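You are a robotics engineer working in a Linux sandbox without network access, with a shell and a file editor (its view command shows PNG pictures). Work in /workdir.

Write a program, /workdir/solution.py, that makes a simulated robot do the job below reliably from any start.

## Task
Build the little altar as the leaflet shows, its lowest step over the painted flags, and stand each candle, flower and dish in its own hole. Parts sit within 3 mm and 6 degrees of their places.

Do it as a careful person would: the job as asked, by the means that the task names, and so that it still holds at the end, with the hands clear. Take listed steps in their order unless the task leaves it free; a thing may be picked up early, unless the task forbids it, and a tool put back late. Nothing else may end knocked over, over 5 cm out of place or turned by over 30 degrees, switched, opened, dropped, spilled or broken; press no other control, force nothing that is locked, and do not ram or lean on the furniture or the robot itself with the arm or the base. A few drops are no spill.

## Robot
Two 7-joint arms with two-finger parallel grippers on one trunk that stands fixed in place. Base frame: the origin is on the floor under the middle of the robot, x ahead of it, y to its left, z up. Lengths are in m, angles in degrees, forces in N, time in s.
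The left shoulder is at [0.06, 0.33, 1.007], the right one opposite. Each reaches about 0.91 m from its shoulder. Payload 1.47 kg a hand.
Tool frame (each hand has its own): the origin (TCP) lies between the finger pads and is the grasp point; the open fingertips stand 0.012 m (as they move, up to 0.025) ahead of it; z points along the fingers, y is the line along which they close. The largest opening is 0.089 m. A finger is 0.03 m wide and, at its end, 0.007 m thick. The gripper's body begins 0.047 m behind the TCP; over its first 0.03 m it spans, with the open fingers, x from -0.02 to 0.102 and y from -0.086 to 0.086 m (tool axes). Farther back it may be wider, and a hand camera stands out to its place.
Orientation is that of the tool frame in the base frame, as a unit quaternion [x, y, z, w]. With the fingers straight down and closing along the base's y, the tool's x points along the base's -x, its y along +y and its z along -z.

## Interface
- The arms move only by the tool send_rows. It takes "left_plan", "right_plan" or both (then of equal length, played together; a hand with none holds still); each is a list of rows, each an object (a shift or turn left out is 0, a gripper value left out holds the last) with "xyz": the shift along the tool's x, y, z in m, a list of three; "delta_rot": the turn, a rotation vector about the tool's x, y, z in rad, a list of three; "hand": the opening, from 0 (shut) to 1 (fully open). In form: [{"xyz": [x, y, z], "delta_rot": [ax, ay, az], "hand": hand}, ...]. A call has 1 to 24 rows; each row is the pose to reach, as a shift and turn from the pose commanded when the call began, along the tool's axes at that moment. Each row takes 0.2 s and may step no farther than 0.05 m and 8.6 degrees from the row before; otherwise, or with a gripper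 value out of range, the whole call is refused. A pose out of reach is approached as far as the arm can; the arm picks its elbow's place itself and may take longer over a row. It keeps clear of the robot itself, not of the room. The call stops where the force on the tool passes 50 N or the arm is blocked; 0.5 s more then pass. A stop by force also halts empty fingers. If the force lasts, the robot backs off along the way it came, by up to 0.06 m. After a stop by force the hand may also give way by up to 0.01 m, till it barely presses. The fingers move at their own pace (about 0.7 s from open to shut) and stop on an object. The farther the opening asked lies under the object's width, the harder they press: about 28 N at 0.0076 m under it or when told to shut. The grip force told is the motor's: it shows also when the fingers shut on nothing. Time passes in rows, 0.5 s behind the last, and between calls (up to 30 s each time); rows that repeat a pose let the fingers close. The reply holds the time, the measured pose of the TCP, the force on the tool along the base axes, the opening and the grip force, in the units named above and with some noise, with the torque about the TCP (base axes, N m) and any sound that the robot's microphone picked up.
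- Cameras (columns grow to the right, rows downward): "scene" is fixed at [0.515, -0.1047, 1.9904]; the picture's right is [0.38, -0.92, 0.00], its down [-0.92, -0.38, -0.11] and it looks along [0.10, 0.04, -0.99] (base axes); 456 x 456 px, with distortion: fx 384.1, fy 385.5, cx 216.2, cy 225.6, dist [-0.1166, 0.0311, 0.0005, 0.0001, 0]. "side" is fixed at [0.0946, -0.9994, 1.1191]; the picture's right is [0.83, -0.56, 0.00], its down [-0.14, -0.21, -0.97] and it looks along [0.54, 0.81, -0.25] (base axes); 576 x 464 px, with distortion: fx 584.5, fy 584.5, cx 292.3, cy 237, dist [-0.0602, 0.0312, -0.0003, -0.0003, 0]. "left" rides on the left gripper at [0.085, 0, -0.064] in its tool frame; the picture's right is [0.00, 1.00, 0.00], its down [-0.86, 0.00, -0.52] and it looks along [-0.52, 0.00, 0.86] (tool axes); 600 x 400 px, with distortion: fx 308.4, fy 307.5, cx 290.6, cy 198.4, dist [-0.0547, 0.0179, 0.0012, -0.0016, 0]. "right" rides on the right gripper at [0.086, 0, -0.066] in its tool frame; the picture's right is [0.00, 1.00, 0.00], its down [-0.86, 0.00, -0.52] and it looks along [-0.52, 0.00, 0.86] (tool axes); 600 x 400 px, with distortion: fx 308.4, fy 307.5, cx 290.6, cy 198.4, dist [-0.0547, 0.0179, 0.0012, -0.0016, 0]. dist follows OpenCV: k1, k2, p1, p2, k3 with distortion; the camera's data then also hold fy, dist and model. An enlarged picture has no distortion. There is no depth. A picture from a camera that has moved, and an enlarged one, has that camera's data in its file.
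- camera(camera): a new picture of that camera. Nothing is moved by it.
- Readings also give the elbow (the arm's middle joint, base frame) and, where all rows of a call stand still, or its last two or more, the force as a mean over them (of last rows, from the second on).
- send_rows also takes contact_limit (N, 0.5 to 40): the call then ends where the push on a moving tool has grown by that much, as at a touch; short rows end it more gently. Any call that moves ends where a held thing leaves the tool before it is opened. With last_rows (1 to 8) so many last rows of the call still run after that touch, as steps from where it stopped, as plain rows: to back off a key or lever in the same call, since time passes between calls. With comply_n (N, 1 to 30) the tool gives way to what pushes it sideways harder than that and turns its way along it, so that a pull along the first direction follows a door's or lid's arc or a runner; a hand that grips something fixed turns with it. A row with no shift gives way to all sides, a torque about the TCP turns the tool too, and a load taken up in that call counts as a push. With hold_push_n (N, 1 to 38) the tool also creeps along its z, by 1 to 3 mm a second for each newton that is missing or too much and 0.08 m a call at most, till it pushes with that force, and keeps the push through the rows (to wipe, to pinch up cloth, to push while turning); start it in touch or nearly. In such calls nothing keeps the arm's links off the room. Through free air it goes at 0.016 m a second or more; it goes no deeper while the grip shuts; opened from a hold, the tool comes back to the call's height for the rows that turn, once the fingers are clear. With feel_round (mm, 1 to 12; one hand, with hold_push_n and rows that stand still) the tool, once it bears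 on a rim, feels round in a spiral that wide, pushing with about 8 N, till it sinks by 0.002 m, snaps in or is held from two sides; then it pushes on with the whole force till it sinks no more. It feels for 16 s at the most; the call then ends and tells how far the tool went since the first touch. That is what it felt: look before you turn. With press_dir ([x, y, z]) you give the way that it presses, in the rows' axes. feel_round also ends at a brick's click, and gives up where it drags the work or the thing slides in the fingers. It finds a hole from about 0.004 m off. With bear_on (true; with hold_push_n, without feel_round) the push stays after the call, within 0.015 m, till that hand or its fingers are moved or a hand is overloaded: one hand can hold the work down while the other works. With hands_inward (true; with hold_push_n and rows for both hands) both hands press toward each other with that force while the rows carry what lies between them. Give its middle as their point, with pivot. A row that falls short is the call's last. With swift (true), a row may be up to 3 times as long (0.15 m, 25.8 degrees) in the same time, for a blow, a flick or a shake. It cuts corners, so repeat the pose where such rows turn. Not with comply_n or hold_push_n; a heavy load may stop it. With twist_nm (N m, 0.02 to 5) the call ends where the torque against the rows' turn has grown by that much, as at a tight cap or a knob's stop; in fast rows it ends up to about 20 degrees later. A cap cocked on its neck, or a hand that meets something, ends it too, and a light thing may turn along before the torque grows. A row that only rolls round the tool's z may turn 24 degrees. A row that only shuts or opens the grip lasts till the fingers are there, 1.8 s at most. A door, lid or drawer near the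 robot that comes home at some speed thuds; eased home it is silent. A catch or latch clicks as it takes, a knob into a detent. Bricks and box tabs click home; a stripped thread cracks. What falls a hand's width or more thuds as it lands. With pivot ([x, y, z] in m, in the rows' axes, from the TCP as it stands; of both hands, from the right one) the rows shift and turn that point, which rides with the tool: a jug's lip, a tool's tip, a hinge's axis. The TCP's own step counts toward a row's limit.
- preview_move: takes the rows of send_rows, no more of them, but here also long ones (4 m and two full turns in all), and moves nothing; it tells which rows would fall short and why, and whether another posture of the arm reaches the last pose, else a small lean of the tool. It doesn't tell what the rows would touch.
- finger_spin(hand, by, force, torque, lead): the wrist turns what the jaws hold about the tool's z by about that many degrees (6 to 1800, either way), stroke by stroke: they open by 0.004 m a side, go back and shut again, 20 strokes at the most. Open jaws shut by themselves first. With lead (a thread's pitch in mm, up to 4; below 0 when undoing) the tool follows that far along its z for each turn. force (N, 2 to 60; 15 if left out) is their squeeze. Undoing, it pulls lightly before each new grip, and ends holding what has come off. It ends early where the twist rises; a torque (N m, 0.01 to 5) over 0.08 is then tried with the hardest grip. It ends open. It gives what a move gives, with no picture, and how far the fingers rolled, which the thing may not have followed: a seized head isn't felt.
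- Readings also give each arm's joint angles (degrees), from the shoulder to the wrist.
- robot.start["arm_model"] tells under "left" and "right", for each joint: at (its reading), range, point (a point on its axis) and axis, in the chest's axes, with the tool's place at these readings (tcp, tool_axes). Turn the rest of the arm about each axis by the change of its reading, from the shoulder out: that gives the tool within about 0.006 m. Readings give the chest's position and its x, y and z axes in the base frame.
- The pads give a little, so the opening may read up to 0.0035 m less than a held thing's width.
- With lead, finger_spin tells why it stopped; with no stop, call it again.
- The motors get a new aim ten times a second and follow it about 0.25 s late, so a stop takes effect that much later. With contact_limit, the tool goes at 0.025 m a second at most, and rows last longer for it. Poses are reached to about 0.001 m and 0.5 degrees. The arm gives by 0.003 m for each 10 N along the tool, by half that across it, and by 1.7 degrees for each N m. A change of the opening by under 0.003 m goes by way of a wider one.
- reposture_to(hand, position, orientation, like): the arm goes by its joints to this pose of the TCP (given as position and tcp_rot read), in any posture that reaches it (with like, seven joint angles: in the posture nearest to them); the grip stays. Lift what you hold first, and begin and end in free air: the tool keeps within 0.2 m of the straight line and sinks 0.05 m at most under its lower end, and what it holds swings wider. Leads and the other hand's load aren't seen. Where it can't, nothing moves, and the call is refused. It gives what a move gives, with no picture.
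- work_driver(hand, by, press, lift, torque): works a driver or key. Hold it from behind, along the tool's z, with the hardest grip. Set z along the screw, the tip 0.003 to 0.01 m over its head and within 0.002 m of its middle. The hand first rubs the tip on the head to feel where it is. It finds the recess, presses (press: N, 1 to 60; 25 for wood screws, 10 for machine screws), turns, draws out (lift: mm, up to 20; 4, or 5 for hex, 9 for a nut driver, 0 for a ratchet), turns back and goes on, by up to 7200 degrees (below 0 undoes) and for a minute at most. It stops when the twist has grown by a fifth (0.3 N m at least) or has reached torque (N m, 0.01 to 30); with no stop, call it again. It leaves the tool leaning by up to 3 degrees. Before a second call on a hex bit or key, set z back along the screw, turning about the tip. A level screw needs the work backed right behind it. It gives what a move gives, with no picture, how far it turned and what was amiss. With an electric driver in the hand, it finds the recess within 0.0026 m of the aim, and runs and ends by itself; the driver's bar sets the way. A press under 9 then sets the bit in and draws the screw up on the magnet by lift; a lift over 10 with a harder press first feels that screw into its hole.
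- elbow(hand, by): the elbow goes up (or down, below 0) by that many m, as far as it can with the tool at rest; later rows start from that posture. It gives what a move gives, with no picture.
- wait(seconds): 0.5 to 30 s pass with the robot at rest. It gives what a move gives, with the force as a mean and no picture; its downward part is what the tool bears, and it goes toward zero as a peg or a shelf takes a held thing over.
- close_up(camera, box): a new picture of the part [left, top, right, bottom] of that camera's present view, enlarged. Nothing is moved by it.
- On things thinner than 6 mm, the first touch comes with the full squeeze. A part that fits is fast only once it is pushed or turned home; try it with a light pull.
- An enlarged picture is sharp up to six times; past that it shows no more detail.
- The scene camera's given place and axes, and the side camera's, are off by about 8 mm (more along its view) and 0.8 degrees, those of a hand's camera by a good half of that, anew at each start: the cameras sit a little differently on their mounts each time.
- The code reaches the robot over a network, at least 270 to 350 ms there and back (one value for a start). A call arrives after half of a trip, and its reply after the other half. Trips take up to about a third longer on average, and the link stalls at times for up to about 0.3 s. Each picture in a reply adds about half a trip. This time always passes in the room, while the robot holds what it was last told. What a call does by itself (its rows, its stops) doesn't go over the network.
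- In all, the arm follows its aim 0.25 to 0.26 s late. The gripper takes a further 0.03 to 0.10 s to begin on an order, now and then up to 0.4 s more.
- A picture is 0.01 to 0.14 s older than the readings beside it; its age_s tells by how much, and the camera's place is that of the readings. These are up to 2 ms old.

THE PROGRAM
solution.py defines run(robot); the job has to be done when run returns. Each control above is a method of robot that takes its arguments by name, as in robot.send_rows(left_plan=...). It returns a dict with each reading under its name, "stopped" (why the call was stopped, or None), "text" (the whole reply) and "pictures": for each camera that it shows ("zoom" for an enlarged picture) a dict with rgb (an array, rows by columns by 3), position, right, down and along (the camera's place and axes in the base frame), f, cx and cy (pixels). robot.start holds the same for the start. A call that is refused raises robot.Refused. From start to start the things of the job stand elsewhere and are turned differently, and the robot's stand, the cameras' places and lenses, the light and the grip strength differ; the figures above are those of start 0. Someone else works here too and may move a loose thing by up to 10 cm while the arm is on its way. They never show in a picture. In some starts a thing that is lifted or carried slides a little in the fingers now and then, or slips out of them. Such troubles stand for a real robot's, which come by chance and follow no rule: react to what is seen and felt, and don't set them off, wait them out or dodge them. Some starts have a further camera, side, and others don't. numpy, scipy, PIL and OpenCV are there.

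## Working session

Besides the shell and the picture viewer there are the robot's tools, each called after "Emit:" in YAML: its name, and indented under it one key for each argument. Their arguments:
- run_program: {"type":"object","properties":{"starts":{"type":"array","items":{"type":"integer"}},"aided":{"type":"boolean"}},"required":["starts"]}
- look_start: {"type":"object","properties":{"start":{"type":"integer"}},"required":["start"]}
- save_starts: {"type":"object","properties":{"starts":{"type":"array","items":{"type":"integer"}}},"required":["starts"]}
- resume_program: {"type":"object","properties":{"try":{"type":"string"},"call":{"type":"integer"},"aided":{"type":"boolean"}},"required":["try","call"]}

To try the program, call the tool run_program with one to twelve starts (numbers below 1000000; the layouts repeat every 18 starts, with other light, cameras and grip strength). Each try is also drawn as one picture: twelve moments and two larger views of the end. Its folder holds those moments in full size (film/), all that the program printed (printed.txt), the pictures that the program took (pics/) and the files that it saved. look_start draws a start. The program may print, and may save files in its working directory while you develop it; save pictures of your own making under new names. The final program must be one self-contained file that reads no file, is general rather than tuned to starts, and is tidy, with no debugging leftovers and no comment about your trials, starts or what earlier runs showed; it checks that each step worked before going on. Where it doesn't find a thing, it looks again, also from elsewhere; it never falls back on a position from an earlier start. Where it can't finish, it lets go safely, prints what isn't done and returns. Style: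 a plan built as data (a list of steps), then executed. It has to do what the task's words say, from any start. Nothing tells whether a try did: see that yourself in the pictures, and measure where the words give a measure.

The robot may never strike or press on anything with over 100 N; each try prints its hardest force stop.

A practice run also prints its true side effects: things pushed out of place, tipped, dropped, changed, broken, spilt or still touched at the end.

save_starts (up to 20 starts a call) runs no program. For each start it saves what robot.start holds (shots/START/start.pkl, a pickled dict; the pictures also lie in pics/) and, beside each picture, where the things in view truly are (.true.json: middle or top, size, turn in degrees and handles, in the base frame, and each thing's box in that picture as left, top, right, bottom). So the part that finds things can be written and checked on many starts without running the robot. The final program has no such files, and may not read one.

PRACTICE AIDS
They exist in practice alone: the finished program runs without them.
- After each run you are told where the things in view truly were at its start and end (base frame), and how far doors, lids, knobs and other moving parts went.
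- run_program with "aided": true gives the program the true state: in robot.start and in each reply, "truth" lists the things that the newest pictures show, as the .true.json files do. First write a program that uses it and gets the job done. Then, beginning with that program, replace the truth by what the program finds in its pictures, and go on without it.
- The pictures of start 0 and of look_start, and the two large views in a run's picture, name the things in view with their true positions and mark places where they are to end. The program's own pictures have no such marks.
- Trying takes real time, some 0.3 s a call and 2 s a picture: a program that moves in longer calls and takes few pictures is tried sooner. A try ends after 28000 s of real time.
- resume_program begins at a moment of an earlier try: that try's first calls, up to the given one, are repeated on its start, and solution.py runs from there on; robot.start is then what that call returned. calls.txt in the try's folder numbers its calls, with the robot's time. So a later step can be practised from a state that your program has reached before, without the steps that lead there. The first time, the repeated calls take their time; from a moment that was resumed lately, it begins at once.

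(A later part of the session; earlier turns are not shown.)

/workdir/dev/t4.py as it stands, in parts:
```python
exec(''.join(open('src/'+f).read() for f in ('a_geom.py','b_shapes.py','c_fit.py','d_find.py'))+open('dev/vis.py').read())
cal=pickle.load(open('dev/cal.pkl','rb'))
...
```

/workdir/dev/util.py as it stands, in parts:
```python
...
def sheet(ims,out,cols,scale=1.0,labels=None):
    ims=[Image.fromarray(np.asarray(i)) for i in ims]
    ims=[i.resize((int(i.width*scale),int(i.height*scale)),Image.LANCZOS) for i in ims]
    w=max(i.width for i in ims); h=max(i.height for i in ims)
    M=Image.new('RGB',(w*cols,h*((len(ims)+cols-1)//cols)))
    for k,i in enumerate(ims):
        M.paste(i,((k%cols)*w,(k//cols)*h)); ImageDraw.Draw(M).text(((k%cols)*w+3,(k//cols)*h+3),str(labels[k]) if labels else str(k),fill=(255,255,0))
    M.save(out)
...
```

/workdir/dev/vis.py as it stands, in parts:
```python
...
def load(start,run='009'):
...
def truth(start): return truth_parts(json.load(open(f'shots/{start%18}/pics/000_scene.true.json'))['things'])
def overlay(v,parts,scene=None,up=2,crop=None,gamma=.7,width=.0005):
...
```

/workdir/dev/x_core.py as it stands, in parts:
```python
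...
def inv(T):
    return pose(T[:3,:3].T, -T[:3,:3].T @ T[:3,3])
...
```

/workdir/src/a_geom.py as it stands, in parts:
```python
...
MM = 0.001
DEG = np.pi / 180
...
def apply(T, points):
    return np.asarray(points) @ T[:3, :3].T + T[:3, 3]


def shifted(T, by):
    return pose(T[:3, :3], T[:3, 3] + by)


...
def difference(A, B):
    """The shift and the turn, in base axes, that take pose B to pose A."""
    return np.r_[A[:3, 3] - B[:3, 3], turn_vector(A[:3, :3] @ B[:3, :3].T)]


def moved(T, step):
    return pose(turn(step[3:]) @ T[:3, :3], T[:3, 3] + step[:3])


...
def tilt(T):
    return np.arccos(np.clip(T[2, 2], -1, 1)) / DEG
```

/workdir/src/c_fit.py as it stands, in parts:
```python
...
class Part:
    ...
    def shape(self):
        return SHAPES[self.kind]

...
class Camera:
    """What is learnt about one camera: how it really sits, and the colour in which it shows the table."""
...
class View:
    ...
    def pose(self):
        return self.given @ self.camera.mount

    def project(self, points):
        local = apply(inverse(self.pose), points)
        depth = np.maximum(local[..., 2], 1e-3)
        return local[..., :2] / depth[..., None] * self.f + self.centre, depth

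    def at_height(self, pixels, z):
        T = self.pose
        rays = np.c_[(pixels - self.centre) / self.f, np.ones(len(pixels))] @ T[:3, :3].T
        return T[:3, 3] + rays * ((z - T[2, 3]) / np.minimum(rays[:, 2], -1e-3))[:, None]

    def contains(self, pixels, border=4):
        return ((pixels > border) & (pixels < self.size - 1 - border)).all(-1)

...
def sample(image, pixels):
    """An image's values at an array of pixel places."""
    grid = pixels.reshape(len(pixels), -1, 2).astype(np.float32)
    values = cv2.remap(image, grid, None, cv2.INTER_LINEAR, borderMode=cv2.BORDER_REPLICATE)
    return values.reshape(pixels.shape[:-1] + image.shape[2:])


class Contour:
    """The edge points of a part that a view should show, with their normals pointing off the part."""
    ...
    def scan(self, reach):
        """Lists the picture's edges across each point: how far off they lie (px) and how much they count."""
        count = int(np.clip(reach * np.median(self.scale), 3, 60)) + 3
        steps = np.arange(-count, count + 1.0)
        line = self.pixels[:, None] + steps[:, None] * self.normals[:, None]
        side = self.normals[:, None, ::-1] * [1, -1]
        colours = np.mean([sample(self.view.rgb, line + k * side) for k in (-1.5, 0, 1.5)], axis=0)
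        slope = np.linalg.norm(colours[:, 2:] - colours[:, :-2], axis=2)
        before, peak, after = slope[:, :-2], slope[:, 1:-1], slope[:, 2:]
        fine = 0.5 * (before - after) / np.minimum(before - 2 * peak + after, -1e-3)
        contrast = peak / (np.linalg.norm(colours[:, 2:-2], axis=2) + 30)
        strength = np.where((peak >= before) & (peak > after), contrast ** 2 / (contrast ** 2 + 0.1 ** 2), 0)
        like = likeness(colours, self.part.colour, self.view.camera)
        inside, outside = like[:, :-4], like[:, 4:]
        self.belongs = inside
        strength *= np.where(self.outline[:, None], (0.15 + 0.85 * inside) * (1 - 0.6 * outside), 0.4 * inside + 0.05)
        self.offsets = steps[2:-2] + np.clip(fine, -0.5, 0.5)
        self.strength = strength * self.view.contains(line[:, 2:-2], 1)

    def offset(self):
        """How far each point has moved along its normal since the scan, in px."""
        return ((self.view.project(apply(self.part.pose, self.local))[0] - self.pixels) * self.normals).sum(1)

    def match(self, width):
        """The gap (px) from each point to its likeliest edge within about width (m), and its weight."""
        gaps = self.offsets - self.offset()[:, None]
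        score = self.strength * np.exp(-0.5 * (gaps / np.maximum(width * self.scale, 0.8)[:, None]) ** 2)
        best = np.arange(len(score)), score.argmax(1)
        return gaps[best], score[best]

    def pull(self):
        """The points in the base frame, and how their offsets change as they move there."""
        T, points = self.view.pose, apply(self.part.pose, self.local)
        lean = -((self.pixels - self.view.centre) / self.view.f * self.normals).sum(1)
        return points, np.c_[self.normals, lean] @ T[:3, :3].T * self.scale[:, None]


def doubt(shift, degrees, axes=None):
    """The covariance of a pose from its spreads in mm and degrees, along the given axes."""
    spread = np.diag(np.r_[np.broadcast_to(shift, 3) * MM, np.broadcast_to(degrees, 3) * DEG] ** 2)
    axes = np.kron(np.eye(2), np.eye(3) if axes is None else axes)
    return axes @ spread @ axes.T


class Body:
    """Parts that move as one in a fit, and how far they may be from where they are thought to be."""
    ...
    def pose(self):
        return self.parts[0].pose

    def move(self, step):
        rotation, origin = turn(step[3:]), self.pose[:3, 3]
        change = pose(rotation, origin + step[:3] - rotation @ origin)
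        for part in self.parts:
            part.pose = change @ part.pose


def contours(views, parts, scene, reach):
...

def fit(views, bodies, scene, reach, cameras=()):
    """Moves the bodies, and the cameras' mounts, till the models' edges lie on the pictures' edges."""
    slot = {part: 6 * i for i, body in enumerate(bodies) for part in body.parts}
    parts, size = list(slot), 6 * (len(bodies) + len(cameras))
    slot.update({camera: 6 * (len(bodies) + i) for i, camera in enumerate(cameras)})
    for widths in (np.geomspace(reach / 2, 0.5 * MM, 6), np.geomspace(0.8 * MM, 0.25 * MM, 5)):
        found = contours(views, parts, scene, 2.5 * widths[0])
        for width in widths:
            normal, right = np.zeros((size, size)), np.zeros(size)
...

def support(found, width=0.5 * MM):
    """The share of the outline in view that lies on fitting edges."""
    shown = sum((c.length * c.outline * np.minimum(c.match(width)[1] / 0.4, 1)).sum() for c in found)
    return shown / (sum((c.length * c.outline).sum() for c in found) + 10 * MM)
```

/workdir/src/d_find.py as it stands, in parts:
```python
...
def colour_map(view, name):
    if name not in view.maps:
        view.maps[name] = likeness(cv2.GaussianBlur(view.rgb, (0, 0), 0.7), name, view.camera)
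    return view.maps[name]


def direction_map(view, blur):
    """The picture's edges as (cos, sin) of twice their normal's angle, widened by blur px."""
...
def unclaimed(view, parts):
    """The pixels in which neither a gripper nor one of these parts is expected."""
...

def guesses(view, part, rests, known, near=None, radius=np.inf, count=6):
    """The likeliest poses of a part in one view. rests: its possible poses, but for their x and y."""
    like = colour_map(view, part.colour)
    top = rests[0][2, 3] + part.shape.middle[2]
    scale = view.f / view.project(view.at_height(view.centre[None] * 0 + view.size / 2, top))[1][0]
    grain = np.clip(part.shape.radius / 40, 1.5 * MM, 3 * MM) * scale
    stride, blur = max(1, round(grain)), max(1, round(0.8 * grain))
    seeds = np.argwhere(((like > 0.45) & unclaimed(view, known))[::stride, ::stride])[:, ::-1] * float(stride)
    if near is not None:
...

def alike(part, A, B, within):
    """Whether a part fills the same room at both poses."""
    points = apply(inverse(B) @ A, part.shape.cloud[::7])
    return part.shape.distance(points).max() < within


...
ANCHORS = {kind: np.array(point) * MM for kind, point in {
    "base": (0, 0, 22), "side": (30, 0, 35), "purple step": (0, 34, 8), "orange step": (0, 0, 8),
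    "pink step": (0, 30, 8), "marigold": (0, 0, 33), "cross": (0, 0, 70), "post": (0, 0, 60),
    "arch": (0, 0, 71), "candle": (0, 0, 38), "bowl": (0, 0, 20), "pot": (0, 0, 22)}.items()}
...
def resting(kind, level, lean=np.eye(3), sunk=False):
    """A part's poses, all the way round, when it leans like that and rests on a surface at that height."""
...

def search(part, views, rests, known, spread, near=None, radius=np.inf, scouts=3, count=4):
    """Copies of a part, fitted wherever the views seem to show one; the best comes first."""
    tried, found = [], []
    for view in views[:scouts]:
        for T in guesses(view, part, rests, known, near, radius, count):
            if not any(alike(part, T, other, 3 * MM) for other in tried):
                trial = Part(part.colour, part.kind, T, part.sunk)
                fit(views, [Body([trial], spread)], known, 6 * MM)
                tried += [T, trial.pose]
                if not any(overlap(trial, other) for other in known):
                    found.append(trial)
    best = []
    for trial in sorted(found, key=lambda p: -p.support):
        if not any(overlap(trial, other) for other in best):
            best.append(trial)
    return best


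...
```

View /workdir/v/a.png

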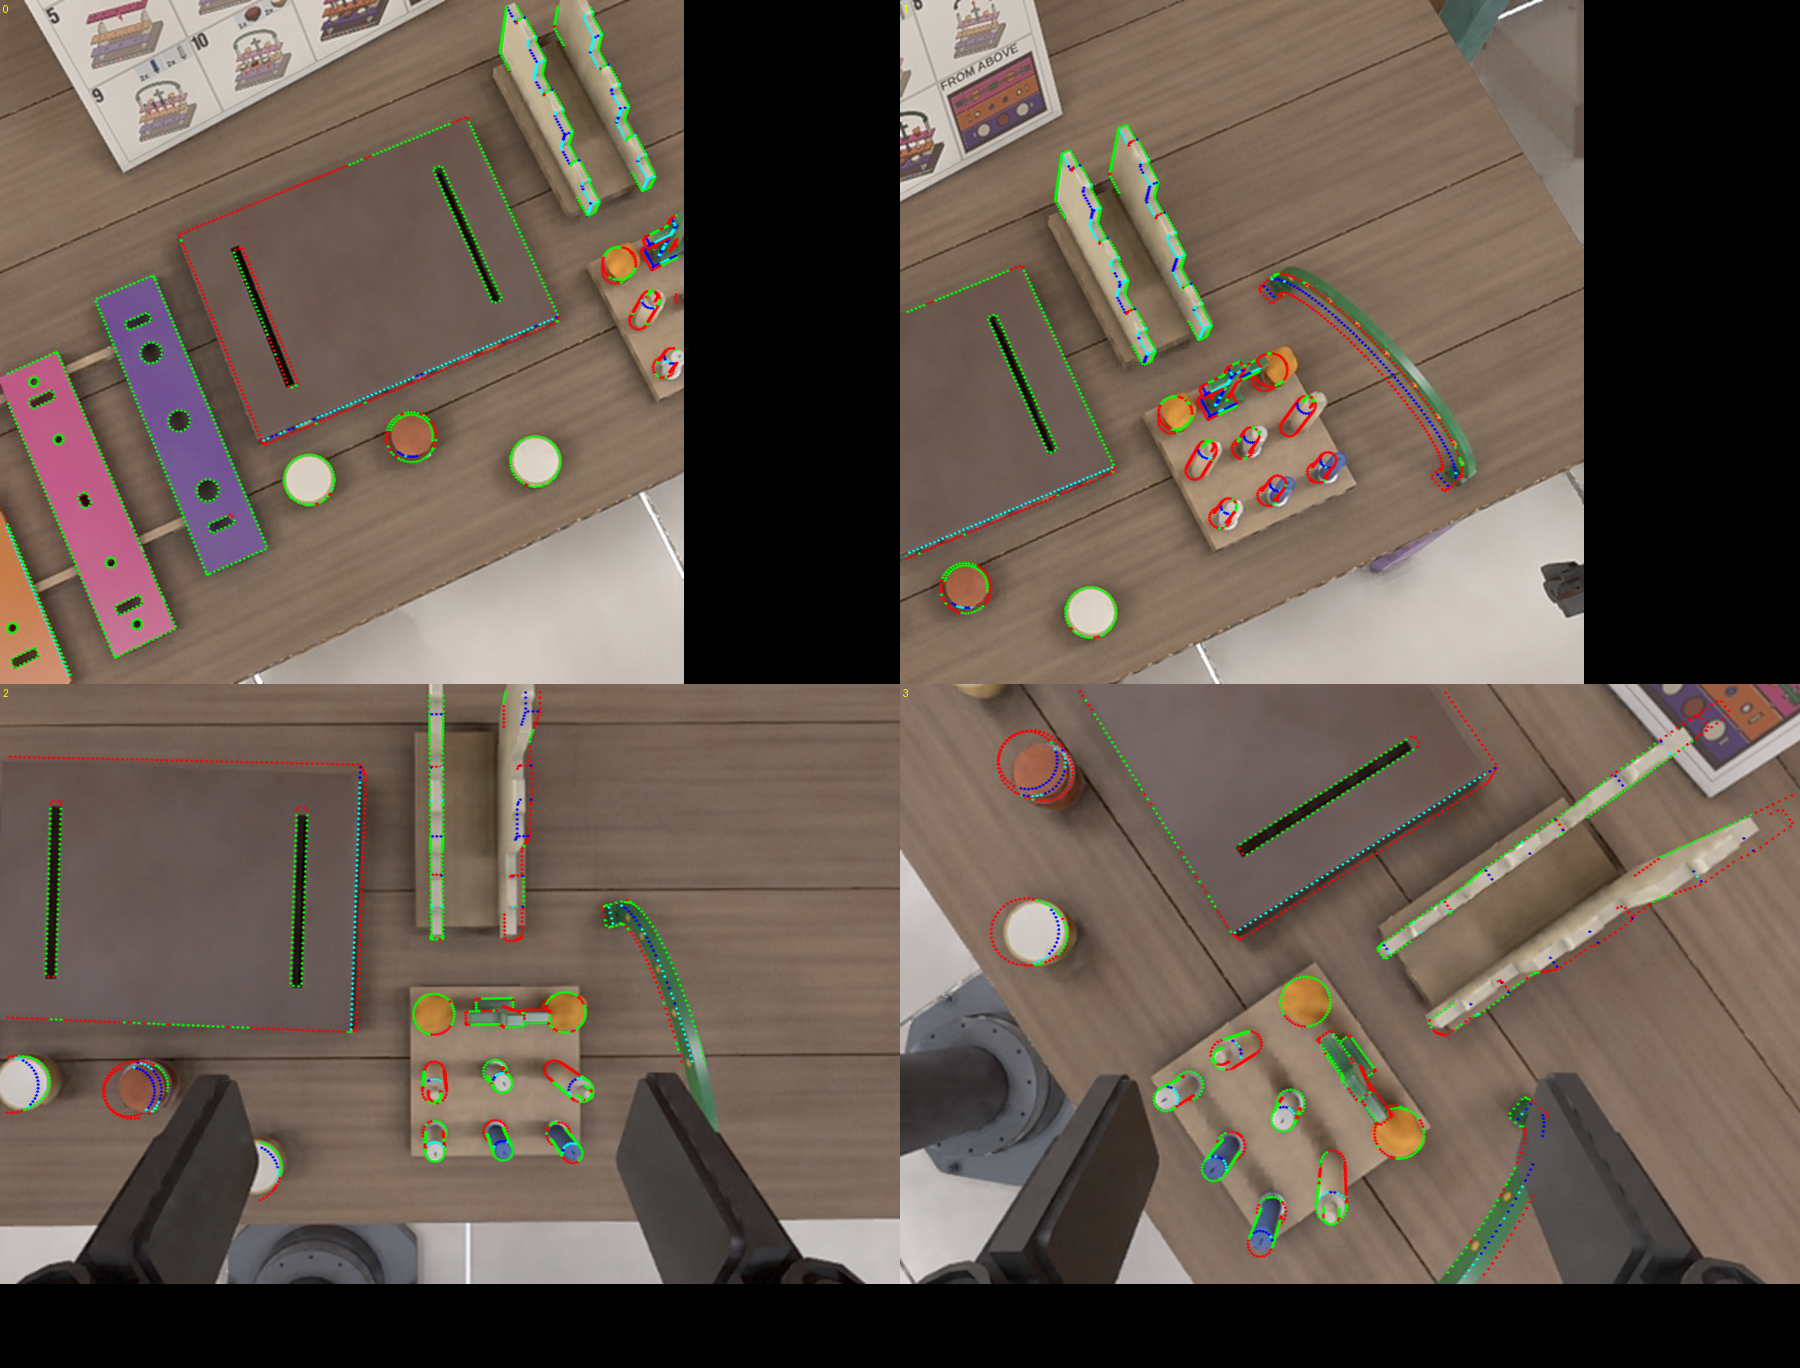

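```bash
cd /workdir && python3 - <<'E'
s=open('src/c_fit.py').read()
a=s.index('def fit('); b=s.index('def support(')
s=s[:a]+'''def solve(found, bodies, cameras, widths):
    """Moves the bodies, and the cameras' mounts, till the contours lie on the edges that they scanned."""
    size = 6 * (len(bodies) + len(cameras))
    slot = {part: i for i, body in enumerate(bodies) for part in body.parts}
    slot.update({camera: len(bodies) + i for i, camera in enumerate(cameras)})
    spans = np.arange(size).reshape(-1, 6)
    for width in widths:
        normal, right = np.zeros((size, size)), np.zeros(size)
        for body, span in zip(bodies, spans):
            normal[np.ix_(span, span)], right[span] = body.weight, body.weight @ difference(body.prior, body.pose)
        for camera in cameras:
            span = spans[slot[camera]]
            normal[span, span], right[span] = camera.doubt ** -2, difference(pose(), camera.mount) / camera.doubt ** 2
        for c in found:
            gap, score = c.match(width)
            points, pull = c.pull()
            rows = np.c_[pull, np.cross(points - bodies[slot[c.part]].pose[:3, 3], pull)]
            span = spans[slot[c.part]]
            if c.view.camera in cameras:
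                eye, axes = c.view.pose[:3, 3], c.view.given[:3, :3]
                rows = np.c_[rows, -pull @ axes, -np.cross(points - eye, pull) @ axes]
                span = np.r_[span, spans[slot[c.view.camera]]]
            weight = score * c.length / (6 * MM) / (0.3 ** 2 + (0.5 * min(width, 2 * MM) * c.scale) ** 2)
            normal[np.ix_(span, span)] += (rows.T * weight) @ rows
            right[span] += (rows.T * weight) @ gap
        covariance = np.linalg.inv(normal)
        step = covariance @ right
        for body, span in zip(bodies, spans):
            body.move(step[span])
            body.covariance = covariance[np.ix_(span, span)]
        for camera in cameras:
            camera.mount = moved(camera.mount, step[spans[slot[camera]]])


def fit(views, bodies, scene, reach, cameras=()):
    """Lays the bodies' edges on those in the views, from at most about reach away."""
    parts = [part for body in bodies for part in body.parts]
    for widths in (np.geomspace(reach / 2, 0.6 * MM, 7), np.geomspace(1.0 * MM, 0.3 * MM, 5)):
        found = contours(views, parts, scene, 2.5 * widths[0])
        solve(found, bodies, cameras, widths)
    for part in parts:
        part.support = support([c for c in found if c.part is part])
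    return found


'''+s[b:]
s=s.replace('''    def pull(self):''','''    def pin(self, part):
        """Keeps just the edges that match now, as what this view says about that part."""
        gap, score = self.match(0.5 * MM)
        self.offsets, self.strength, self.part = (gap + self.offset())[:, None], score[:, None], part

    def pull(self):''')
s=s.replace("        self.belongs = inside\n","")
open('src/c_fit.py','w').write(s)
s=open('src/d_find.py').read()
a=s.index('def guesses('); b=s.index('def alike(')
s=s[:a]+'''def outline_scores(view, part, rest, pixels, blur):
    """How well a part's outline fits the view when its anchor is at each of some neighbouring pixels."""
    anchor = apply(rest, ANCHORS[part.kind])
    places = view.at_height(pixels, anchor[2]) - anchor
    middle = np.linalg.norm(pixels - pixels.mean(0), axis=1).argmin()
    contour = Contour(view, Part(part.colour, part.kind, shifted(rest, places[middle]), part.sunk), whole=True)
    pick = np.flatnonzero(contour.outline)
    if len(pick) < 8:
        return places, np.zeros(len(places))
    length = contour.length[pick].cumsum()
    pick = pick[np.searchsorted(length, (np.arange(48) + 0.5) / 48 * length[-1])]
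    normal, apart = contour.normals[pick], np.maximum(2.5 * MM * contour.scale[pick, None], 2)
    at = (pixels - pixels[middle])[:, None] + contour.pixels[pick]
    twice = np.c_[normal[:, 0] ** 2 - normal[:, 1] ** 2, 2 * normal[:, 0] * normal[:, 1]]
    edge = np.maximum((sample(direction_map(view, blur), at) * twice).sum(2), 0)
    inside, outside = (sample(colour_map(view, part.colour), at + k * apart * normal) for k in (-1, 1))
    return places, (edge * (0.25 + 0.75 * inside) * (1 - 0.5 * outside) * view.contains(at)).mean(1)


def guesses(view, part, rests, known, near, radius, count):
    """The likeliest poses of a part in one view. rests: its possible poses, but for their x and y."""
    height = apply(rests[0], ANCHORS[part.kind])[2]
    scale = view.f / view.project(view.at_height(view.size[None] / 2, height))[1][0]
    grain = np.clip(part.shape.radius / 40, 1.5 * MM, 4 * MM) * scale
    stride, blur = max(1, round(grain)), max(1, round(0.8 * grain))
    coloured = (colour_map(view, part.colour) > 0.45) & unclaimed(view, known)
    seeds = np.argwhere(coloured[::stride, ::stride])[:, ::-1] * float(stride)
    seeds = seeds[np.linalg.norm(view.at_height(seeds, height)[:, :2] - near[:2], axis=1) < radius]
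    tiles, found = (seeds // (0.08 * scale)) @ [1, 1000], []
    for tile, rest in itertools.product(np.unique(tiles), rests):
        places, score = outline_scores(view, part, rest, seeds[tiles == tile], blur)
        for _ in range(3):
            best = score.argmax()
            found.append((score[best], shifted(rest, places[best])))
            score = np.where(np.linalg.norm(places - places[best], axis=1) < 0.02, 0, score)
    chosen = []
    for score, T in sorted(found, key=lambda guess: -guess[0]):
        if score > 0.12 and len(chosen) < count and not any(alike(part, T, other, 8 * MM) for other in chosen):
            chosen.append(T)
    return chosen


'''+s[b:]
s=s.replace("near=None, radius=np.inf, scouts=3","near, radius, scouts=3")
s=s.replace("fit(views, [Body([trial], spread)], known, 6 * MM)","fit(views, [Body([trial], spread)], known, max(6 * MM, 0.07 * part.shape.radius))")
s+='''

def calibrate(views, landmarks, spread):
    """Finds how the views' cameras sit: matches each landmark in each view alone, then all together."""
    pinned = []
    for view, part in itertools.product(views, landmarks):
        if view.contains(view.project(part.cloud)[0]).mean() < 0.3:
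            continue
        anchor = view.project(apply(part.pose, ANCHORS[part.kind]))
        grid = np.stack(np.meshgrid(*[np.arange(-45, 46, 3.0)] * 2), -1).reshape(-1, 2) * MM * view.f / anchor[1]
        rest = shifted(part.pose, -part.pose[:3, 3] * [1, 1, 0])
        places, score = outline_scores(view, part, rest, anchor[0] + grid, max(1, round(3 * MM * view.f / anchor[1])))
        trial = Part(part.colour, part.kind, shifted(rest, places[score.argmax()]))
        found = fit([view], [Body([trial], doubt(10, 2))], [p for p in landmarks if p is not part], 12 * MM)
        if trial.support > 0.55:
            found[0].pin(part)
            pinned += found
    cameras = list({view.camera for view in views})
    solve(pinned, [Body([part], spread(part)) for part in landmarks], cameras, np.geomspace(60 * MM, 0.5 * MM, 12))
    return pinned
'''
open('src/d_find.py','w').write(s)
E
cat > dev/t5.py <<'E'
exec(''.join(open('src/'+f).read() for f in ('a_geom.py','b_shapes.py','c_fit.py','d_find.py'))+open('dev/vis.py').read())
KIT=[('brown','base',1,0),('purple','purple step',1,12),('pink','pink step',1,12),('orange','orange step',1,12),('wood','side',2,20),('yellow','marigold',2,16),('green','arch',1,0),('green','cross',1,16),('blue','candle',2,16),('cream','bowl',2,6),('red','pot',1,6),('white','candle',2,16),('wood','post',2,16)]
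out={}; C=np.array([.72,0,.74])
for s in [int(a) for a in sys.argv[1:]]:
    V,cams=load(s); TP=truth(s); t0=time.time()
    S,R,L=V[:3],V[3:8],V[8:]
    known=[]
    for col,kind,n,h in KIT[:4]:
        r=search(Part(col,kind),[S[1] if kind=='base' else S[0]],resting(kind,.74+h*MM,sunk=True),known,doubt([9,9,3],[1,1,5]),C,.7,count=2)
        known.append(r[0])
    sp=lambda p: doubt(30,[.02,.02,3]) if p.kind=='base' else doubt(30,[2,8,3],p.pose[:3,:3]) if 'step' in p.kind else doubt([5,5,5],[.3,.3,3])
    cams['scene'].doubt*=2
    pin=calibrate(V,known,sp)
    fit(V,[Body([p],sp(p)) for p in known],known,.003,[cams['left'],cams['right'],cams['scene']])
    line=['pins '+''.join(str(sum(c.view is v for c in pin)) for v in V)+' %.0fs'%(time.time()-t0)]
    for col,kind,n,h in KIT[4:]:
        t=time.time()
        vs=(R+[S[2]]) if kind not in('bowl','pot') else [S[1],L[0],R[0]]+L[1:]+R[1:]
        if kind in('side','arch'): vs=vs[-1:]+vs[:-1]
        r=search(Part(col,kind),vs,resting(kind,known[0].pose[2,3]+h*MM,sunk=True),known,doubt([6,6,4],[.5,.5,6]),C,.7,count=n+1,scouts=2)
        tp=[p for p in TP if p.kind==kind and p.colour==col]
        err=lambda p: min([np.linalg.norm(p.pose[:3,3]-q.pose[:3,3])*1e3 for q in tp]+[99])
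        line.append('%s '%(kind)+' '.join('%.2f/%.0f'%(p.support,err(p)) for p in r[:n+1]))
        known+=r[:n]
    for reach in (.003,): fit(V,[Body([p],sp(p)) for p in known],known,reach,[cams['left'],cams['right'],cams['scene']])
    print(s,'%.0fs'%(time.time()-t0),' | '.join(line).replace('/99',''))
    out[s]=({k:c.mount for k,c in cams.items()},[(p.colour,p.kind,p.pose) for p in known])
    if len(sys.argv)==2: sheet([overlay(V[i],known,up=1.5) for i in (1,2,3,5)],'v/a.png',2)
    pickle.dump(out[s],open(f'dev/cal{s}.pkl','wb'))
E
export OMP_NUM_THREADS=1 OPENBLAS_NUM_THREADS=1; (python3 dev/t5.py 21 0 2 5 9 > v/o1.txt 2>&1 &  python3 dev/t5.py 12 17 33 52 67 > v/o2.txt 2>&1; wait); cat v/o1.txt v/o2.txt
```

```text
21 34s pins 4311111144444 15s | side 0.87/1 0.76/6 | marigold 0.62/1 0.52/2 | arch 0.75 | cross 0.63/2 | candle 0.72/8 0.69/3 | bowl 0.71/4 0.56 0.38 | pot 0.39 | candle 0.73/2 0.71/2 0.08 | post 0.55/1 0.47/1 0.26/17
0 25s pins 4311111144444 11s | side 0.89/5 0.86/3 | marigold 0.74/1 0.63/2 | arch 0.81 | cross 0.66/1 0.30/20 | candle 0.81/2 0.76/2 | bowl 0.77/3 0.71 0.35 | pot 0.53 | candle 0.80/3 0.76/3 0.16/82 | post 0.60/3 0.46/2
2 28s pins 4311011133444 12s | side 0.72/18 0.34/9 | marigold 0.41/17 0.34/16 | arch 0.48 0.35 | cross 0.42/16 0.20/17 | candle 0.52/12 | bowl 0.63/3 0.38 0.24 | pot 0.48 0.22 | candle 0.56/12 0.47/13 0.26 | post 0.47 0.42
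5 30s pins 4411011134443 11s | side 0.76/4 0.71/3 | marigold 0.53/2 0.50/3 | arch 0.71 | cross 0.58/1 | candle 0.75/3 0.72/3 | bowl 0.58 0.56/2 0.38 | pot 0.47 0.19 | candle 0.67/2 0.66/3 0.66 | post 0.58/1 0.38/1
9 28s pins 4311111144444 12s | side 0.86/6 0.81/6 | marigold 0.57/6 0.46/4 | arch 0.61 | cross 0.54/6 | candle 0.73/5 0.65/6 | bowl 0.77/2 0.54 0.27 | pot 0.40 0.24 | candle 0.68/5 0.67/5 0.14/84 | post 0.47/7 0.39/7
12 34s pins 4411111144444 18s | side 0.92/3 0.86/2 | marigold 0.62/1 0.52/5 | arch 0.78 | cross 0.60/2 | candle 0.73/2 0.65/2 | bowl 0.69 0.69/1 0.15 | pot 0.55 | candle 0.73/3 0.72/2 0.16/82 | post 0.54/1 0.47/2
17 31s pins 4311011144444 13s | side 0.60/2 0.59/3 | marigold 0.52/2 0.47/5 | arch 0.46 0.43 | cross 0.46/3 0.21/26 | candle 0.52/4 0.52/5 | bowl 0.72/3 0.51 | pot 0.43 0.16 | candle 0.55/4 0.54/4 0.22 | post 0.28/7 0.27/3 0.21/40
33 24s pins 4311111144444 10s | side 0.75/5 0.64/3 | marigold 0.63/1 0.49/3 | arch 0.55 0.34 | cross 0.56/4 | candle 0.57/8 0.54/8 | bowl 0.75/5 0.49 0.26 | pot 0.43 | candle 0.65/3 0.64/5 0.13 | post 0.47/3 0.43/2 0.28
52 28s pins 4310011144444 12s | side 0.83/4 0.70/4 | marigold 0.61/1 0.47/4 | arch 0.56 0.38 | cross 0.64/4 0.31/16 | candle 0.59/3 0.58/4 | bowl 0.81/4 0.47 0.28 | pot 0.40 | candle 0.70/3 0.67/3 0.57 | post 0.52/3 0.51/2 0.23/41
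67 27s pins 4311111144444 11s | side 0.75/3 0.73/1 | marigold 0.60/4 0.56/1 | arch 0.56 0.40 | cross 0.55/6 | candle 0.69/5 0.65/4 | bowl 0.72/3 0.53 0.39 | pot 0.43 0.17 | candle 0.65/3 0.64/4 0.36 | post 0.46/3 0.39/7 0.22/41
```

```bash
cd /workdir && cat > dev/t6.py <<'E'
exec(''.join(open('src/'+f).read() for f in ('a_geom.py','b_shapes.py','c_fit.py','d_find.py'))+open('dev/vis.py').read())
mm=lambda T: difference(T,pose())*np.r_[[1e3]*3,[1/DEG]*3]
s=int(sys.argv[1]); V,cams=load(s); P=truth(s); cal=pickle.load(open('dev/cal.pkl','rb'))
for k in cams: cams[k].mount=cal[s][0][k]
sp=lambda p: doubt(.3,[.02,.02,.3]) if tilt(p.pose)<1 else doubt(1,1)
fit(V,[Body([p],sp(p)) for p in P],P,.004,[cams['left'],cams['right'],cams['scene']])
for k in ('scene','right','left'): print(k,mm(cams[k].mount))
for v in V:
    c0=v.camera; v.camera=Camera(mount=c0.mount.copy(),table_colour=c0.table_colour); v.camera.doubt*=3
    F=contours([v],P,P,.002); r0=np.sqrt(sum((c.match(.0005)[0]**2*c.match(.0005)[1]).sum() for c in F)/sum(c.match(.0005)[1].sum() for c in F))
    F=fit([v],[Body([p],doubt(.01,.01)) for p in P],P,.004,[v.camera])
    r=np.sqrt(sum((c.match(.0005)[0]**2*c.match(.0005)[1]).sum() for c in F)/sum(c.match(.0005)[1].sum() for c in F))
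    print(v.name,mm(v.camera.mount)-mm(c0.mount),'%.2f -> %.2f'%(r0,r)); v.camera=c0
E
python3 dev/t6.py 2;python3 dev/t6.py 9
```

```text
scene [-20.45  10.02 -14.72   0.44   1.61  -0.26]
right [ 3.39  2.38  3.68 -0.29  0.58  0.34]
left [ 2.09  3.28  3.96  0.09 -0.55 -0.13]
scene [ 11.76 -14.04  -3.9   -0.58  -0.43  -0.25] 0.41 -> 0.38
scene [ 15.5  -11.77  -0.41  -0.47  -0.63  -0.18] 0.47 -> 0.39
scene [ 12.8  -15.88  -0.62  -0.65  -0.5   -0.05] 0.46 -> 0.35
right [-0.19  0.3  -0.42  0.05  0.05 -0.03] 0.39 -> 0.38
right [-0.39 -0.08 -0.08  0.    0.05 -0.02] 0.38 -> 0.36
right [ 0.18 -0.18 -0.17 -0.06 -0.04 -0.01] 0.37 -> 0.36
right [ 0.32  0.17 -0.21  0.03 -0.09 -0.03] 0.40 -> 0.38
right [-0.14  0.22 -0.41  0.08  0.03  0.01] 0.39 -> 0.38
left [ 0.16 -0.11 -0.32 -0.03 -0.02 -0.03] 0.36 -> 0.35
left [ 0.1  -0.62 -0.05 -0.06 -0.01 -0.04] 0.29 -> 0.27
left [ 0.05  0.11  0.3  -0.01 -0.    0.07] 0.36 -> 0.35
left [ 0.84  0.44  0.01  0.06 -0.12  0.03] 0.30 -> 0.28
left [-0.02  0.61 -0.07  0.1   0.   -0.01] 0.31 -> 0.31
scene [-2.6  -0.25  2.16  0.   -0.21  0.11]
right [-0.12  1.06 -0.74  0.08 -0.3   0.09]
left [ 2.78  0.63 -0.21  0.1   0.28  0.14]
scene [-0.13  1.22 -0.17  0.06  0.01 -0.01] 0.35 -> 0.35
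scene [-0.68 -0.6  -0.02 -0.03  0.03  0.  ] 0.34 -> 0.34
scene [ 2.03 -3.45 -0.75 -0.17 -0.11  0.02] 0.34 -> 0.34
right [-0.48  0.54 -0.03  0.08  0.07 -0.04] 0.36 -> 0.35
right [-0.09 -0.41 -0.24 -0.05  0.01  0.  ] 0.36 -> 0.35
right [-0.19 -0.01 -0.35 -0.05  0.02 -0.03] 0.37 -> 0.33
right [-0.15 -0.09  0.09 -0.01  0.01 -0.01] 0.39 -> 0.38
right [-0.18 -0.4  -0.21 -0.02  0.02 -0.01] 0.37 -> 0.34
left [ 0.   -0.05  0.11 -0.02  0.01 -0.  ] 0.36 -> 0.36
left [-0.17  0.11 -0.02  0.02 -0.   -0.02] 0.35 -> 0.33
left [0.04 0.34 0.12 0.07 0.   0.01] 0.37 -> 0.36
left [ 0.32  0.93 -0.39  0.13 -0.04 -0.03] 0.43 -> 0.39
left [ 0.24 -0.32 -0.07 -0.03 -0.03  0.01] 0.36 -> 0.35
```

```bash
cd /workdir && cat > dev/t7.py <<'E'
exec(''.join(open('src/'+f).read() for f in ('a_geom.py','b_shapes.py','c_fit.py','d_find.py'))+open('dev/vis.py').read())
mm=lambda A,B=pose(): difference(A,B)*np.r_[[1e3]*3,[1/DEG]*3]
s=int(sys.argv[1]); V,cams=load(s); TP=truth(s)
known=[]
for col,kind,h in [('brown','base',0),('purple','purple step',12),('pink','pink step',12),('orange','orange step',12)]:
    known.append(search(Part(col,kind),[V[1] if kind=='base' else V[0]],resting(kind,.74+h*MM,sunk=True),known,doubt([9,9,3],[1,1,5]),np.array([.72,0]),.7,count=2)[0])
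def rep(t):
    print(t,[mm(cams[k].mount) for k in ('scene','right','left')])
    for p in known: print('   ',p.kind,mm(p.pose,[q for q in TP if q.kind==p.kind][0].pose)[:5],'%.2f'%p.support)
rep('scene')
sp=lambda p: doubt(30,[.02,.02,3]) if p.kind=='base' else doubt(30,[2,8,3],p.pose[:3,:3])
cams['scene'].doubt*=2
pin=calibrate(V,known,sp); rep('cal')
print([(V.index(c.view),c.part.kind[:3],round(float(np.sqrt((c.match(.05)[0]**2*c.strength[:,0]).sum()/c.strength.sum())),1)) for c in pin])
E
python3 dev/t7.py 2;python3 dev/t7.py 9
```

```text
scene [array([0., 0., 0., 0., 0., 0.]), array([0., 0., 0., 0., 0., 0.]), array([0., 0., 0., 0., 0., 0.])]
    base [  2.06  19.79 -31.93   3.75   0.87] 0.82
    purple step [ -4.43  18.44 -15.43   1.82   0.21] 0.76
    pink step [ -5.22  17.02 -11.28   1.01  -2.45] 0.74
    orange step [-5.17 18.5  -9.57  6.91  3.19] 0.77
cal [array([-23.97,   2.05, -24.35,   0.08,   1.86,  -0.61]), array([21.09, -1.77,  9.2 , -1.06, -1.39, -0.7 ]), array([ 1.99,  3.31,  3.97,  0.11, -0.54, -0.44])]
    base [ 4.92  1.99 -7.71  3.7   0.87] 0.82
    purple step [-0.51  1.42 -0.22  0.69 -0.25] 0.76
    pink step [-0.86  1.91 -0.76 -0.56  0.36] 0.74
    orange step [-1.79  1.57 -0.31  5.78  5.79] 0.77
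[(0, 'bas', 0.9), (0, 'pur', 0.6), (0, 'pin', 0.9), (0, 'ora', 0.4), (1, 'bas', 0.5), (1, 'pur', 0.6), (1, 'pin', 0.9), (2, 'bas', 0.7), (3, 'bas', 1.4), (5, 'bas', 3.1), (6, 'bas', 1.0), (7, 'bas', 2.7), (8, 'pur', 0.2), (8, 'pin', 0.4), (8, 'ora', 1.5), (9, 'pur', 0.2), (9, 'pin', 0.4), (9, 'ora', 1.8), (10, 'bas', 2.0), (10, 'pur', 0.2), (10, 'pin', 0.5), (10, 'ora', 13.7), (11, 'bas', 0.7), (11, 'pur', 0.3), (11, 'pin', 0.2), (11, 'ora', 1.5), (12, 'bas', 13.3), (12, 'pur', 0.1), (12, 'pin', 0.5), (12, 'ora', 0.2)]
scene [array([0., 0., 0., 0., 0., 0.]), array([0., 0., 0., 0., 0., 0.]), array([0., 0., 0., 0., 0., 0.])]
    base [-1.93 -4.68 -3.51 -1.31  3.15] 0.90
    purple step [-5.88 -3.71 -1.91 -5.68 -7.28] 0.97
    pink step [-4.9  -3.22 -3.45  0.52 -0.47] 0.99
    orange step [ -3.09  -1.04 -11.04   2.42  -0.42] 0.98
cal [array([-0.76,  0.61, -3.99,  0.1 , -0.27, -0.01]), array([-7.99, -2.85, -2.45, -0.55,  0.68,  1.16]), array([ 1.3 ,  0.31, -2.04,  0.07,  0.47, -0.07])]
    base [ 3.81 -0.7   0.39 -1.22  3.1 ] 0.90
    purple step [-1.51  0.35  1.05 -6.77 -9.2 ] 0.97
    pink step [-0.82  0.64  1.55 -4.76  0.2 ] 0.99
    orange step [ -1.35   0.98   2.68   0.23 -12.12] 0.98
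[(0, 'bas', 0.5), (0, 'pur', 0.3), (0, 'pin', 0.3), (0, 'ora', 0.4), (1, 'bas', 0.4), (1, 'pur', 0.3), (1, 'pin', 0.3), (2, 'bas', 0.4), (3, 'bas', 1.6), (4, 'bas', 1.2), (5, 'bas', 3.0), (6, 'bas', 1.9), (7, 'bas', 2.8), (8, 'bas', 1.4), (8, 'pur', 0.4), (8, 'pin', 0.4), (8, 'ora', 0.5), (9, 'bas', 1.3), (9, 'pur', 0.3), (9, 'pin', 0.6), (9, 'ora', 2.7), (10, 'bas', 3.1), (10, 'pur', 0.3), (10, 'pin', 0.5), (10, 'ora', 1.8), (11, 'bas', 1.6), (11, 'pur', 0.7), (11, 'pin', 0.6), (11, 'ora', 0.4), (12, 'bas', 2.8), (12, 'pur', 0.3), (12, 'pin', 0.4), (12, 'ora', 0.6)]
```

```bash
cd /workdir && python3 - <<'E'
s=open('src/d_find.py').read()
s=s.replace("[Body([trial], doubt(10, 2))]","[Body([trial], spread(part) + doubt(5, 0.5))]")
open('src/d_find.py','w').write(s)
s=open('dev/t5.py').read()
s=s.replace("doubt([9,9,3],[1,1,5])","doubt([9,9,3],[.01,.01,5])")
s=s.replace("""    pin=calibrate(V,known,sp)
    fit(V,[Body([p],sp(p)) for p in known],known,.003,[cams['left'],cams['right'],cams['scene']])
""","""    for _ in range(2): pin=calibrate(V,known,sp)
""").replace("doubt(30,[.02,.02,3])","doubt(30,[.005,.005,3])").replace("doubt(30,[2,8,3],p.pose[:3,:3])","doubt(30,[1,5,3],p.pose[:3,:3])")
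s=s.replace("doubt([6,6,4],[.5,.5,6])","doubt([6,6,4],[.03,.03,6])").replace("doubt([5,5,5],[.3,.3,3])","doubt([5,5,5],[.03,.03,3])")
s=s.replace("    print(s,'%.0fs'","""    E=np.array([min([p.pose[:3,3]-q.pose[:3,3] for p in known if p.kind==q.kind],key=np.linalg.norm) for q in TP])*1e3
    line.append('\\n    final err mean %s std %s max %.1f'%(E.mean(0),E.std(0),np.abs(E).max()))
    print(s,'%.0fs'""")
open('dev/t5.py','w').write(s)
E
export OMP_NUM_THREADS=1 OPENBLAS_NUM_THREADS=1; (python3 dev/t5.py 21 0 2 5 9 > v/o1.txt 2>&1 &  python3 dev/t5.py 12 17 33 52 67 > v/o2.txt 2>&1; wait); cat v/o1.txt v/o2.txt
```

```text
21 20s pins 4311111144444 9s | side 0.88/1 0.84/1 | marigold 0.63/1 0.52/3 | arch 0.75 | cross 0.63/1 0.24/22 | candle 0.72/7 0.64/2 | bowl 0.71/4 0.55 0.38 | pot 0.39 | candle 0.74/2 0.71/2 0.09 | post 0.57/2 0.49/1 0.22/42 | 
    final err mean [-0.66  0.6  -0.54] std [0.9  0.46 1.21] max 3.0
0 17s pins 4311111144444 8s | side 0.92/1 0.90/1 | marigold 0.74/1 0.61/5 | arch 0.88 | cross 0.69/1 | candle 0.75/2 0.71/5 | bowl 0.77/3 0.74 0.33 | pot 0.56 | candle 0.82/1 0.80/2 0.18/82 | post 0.64/1 0.56/1 0.33 | 
    final err mean [-0.29 -0.29 -0.46] std [0.35 0.3  0.98] max 2.1
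2 18s pins 4311111144444 9s | side 0.75/6 | marigold 0.62/1 0.53/8 | arch 0.76 | cross 0.65/2 0.28/20 | candle 0.70/2 0.67/2 | bowl 0.62/3 0.51 0.23 | pot 0.54 0.23 | candle 0.74/2 0.68/2 0.19 | post 0.43 0.38 0.36 | 
    final err mean [29.92  3.11  0.29] std [79.55 22.71  2.96] max 240.4
5 28s pins 4411111144444 10s | side 0.83/2 0.80/1 | marigold 0.56/2 0.49/2 | arch 0.67 | cross 0.64/1 | candle 0.65/0 0.63/0 | bowl 0.60/1 0.59 0.37 | pot 0.51 0.16 | candle 0.72/0 0.72/0 0.57 | post 0.59/1 0.52/1 0.30 | 
    final err mean [ 0.67 -0.    0.31] std [0.58 0.4  0.76] max 1.8
9 29s pins 4311111144444 13s | side 0.93/1 0.89/1 | marigold 0.69/1 0.57/2 | arch 0.85 | cross 0.71/2 0.25/22 | candle 0.76/2 0.72/3 | bowl 0.79/2 0.73 0.25 | pot 0.53 0.23 | candle 0.84/1 0.82/2 0.17/84 | post 0.61/1 0.52/1 | 
    final err mean [-0.43  0.39 -0.18] std [0.53 0.25 0.84] max 1.9
12 21s pins 4411111144444 10s | side 0.92/1 0.88/1 | marigold 0.64/2 0.52/4 | arch 0.79 | cross 0.65/1 | candle 0.66/1 0.65/1 | bowl 0.72 0.72/2 0.15 | pot 0.56 | candle 0.73/1 0.73/1 0.16/82 | post 0.55/1 0.50/1 0.28 | 
    final err mean [ 0.56  0.97 -0.05] std [0.56 0.44 0.88] max 2.3
17 18s pins 4311111144444 8s | side 0.80/3 0.74/3 | marigold 0.60/1 0.47/4 | arch 0.69 | cross 0.58/3 0.20/27 | candle 0.68/2 0.64/7 | bowl 0.75/3 0.63 | pot 0.51 0.18 | candle 0.72/2 0.70/2 0.19/85 | post 0.45/1 0.42/2 0.20/41 | 
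    final err mean [-0.26 -1.5  -0.43] std [0.43 0.24 0.94] max 2.0
33 17s pins 4311111144344 7s | side 0.92/2 0.88/3 | marigold 0.71/2 0.60/3 | arch 0.79 | cross 0.74/3 | candle 0.78/3 0.74/3 | bowl 0.74/4 0.73 | pot 0.54 | candle 0.82/3 0.82/3 0.24/83 | post 0.62/3 0.60/2 0.28 | 
    final err mean [ 0.91 -0.89 -0.81] std [0.4  0.26 1.07] max 3.3
52 26s pins 4311111144444 10s | side 0.88/3 0.84/2 0.30/50 | marigold 0.64/1 0.51/2 | arch 0.76 | cross 0.66/2 | candle 0.70/3 0.66/5 | bowl 0.81/3 0.77 0.22 | pot 0.51 | candle 0.77/2 0.75/2 0.54 | post 0.55/1 0.52/1 0.25 | 
    final err mean [-0.7   0.22 -0.23] std [0.42 0.27 1.02] max 2.5
67 27s pins 4311111144444 13s | side 0.92/1 0.86/1 | marigold 0.69/2 0.60/6 | arch 0.83 | cross 0.68/1 | candle 0.76/3 0.72/2 | bowl 0.76/4 0.71 0.37 | pot 0.53 0.19 | candle 0.80/2 0.79/2 0.52 | post 0.66/1 0.51/1 0.18/41 | 
    final err mean [ 0.11  0.91 -0.46] std [0.62 0.31 0.8 ] max 2.1
```

```bash
cd /workdir && cat > dev/v3.py <<'E'
import sys; sys.path.insert(0,'dev')
from util import *
ims=[];lab=[]
for run in ('007','008'):
    L=pickle.load(open(f'runs/{run}_start0/log.pkl','rb'))
    for i,l in enumerate(L):
        im=l['pic']['rgb']; im=(255*(im/255.)**.75).astype(np.uint8)
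        ims.append(cv2.resize(im,(225,int(225*im.shape[0]/im.shape[1])),interpolation=cv2.INTER_AREA)); lab.append(f"{run[2]}.{i} {l['cam']} {l['tag']}")
print(len(ims))
sheet(ims,'v/a.png',8,labels=lab)
E
python3 dev/v3.py
```

```text
31
```

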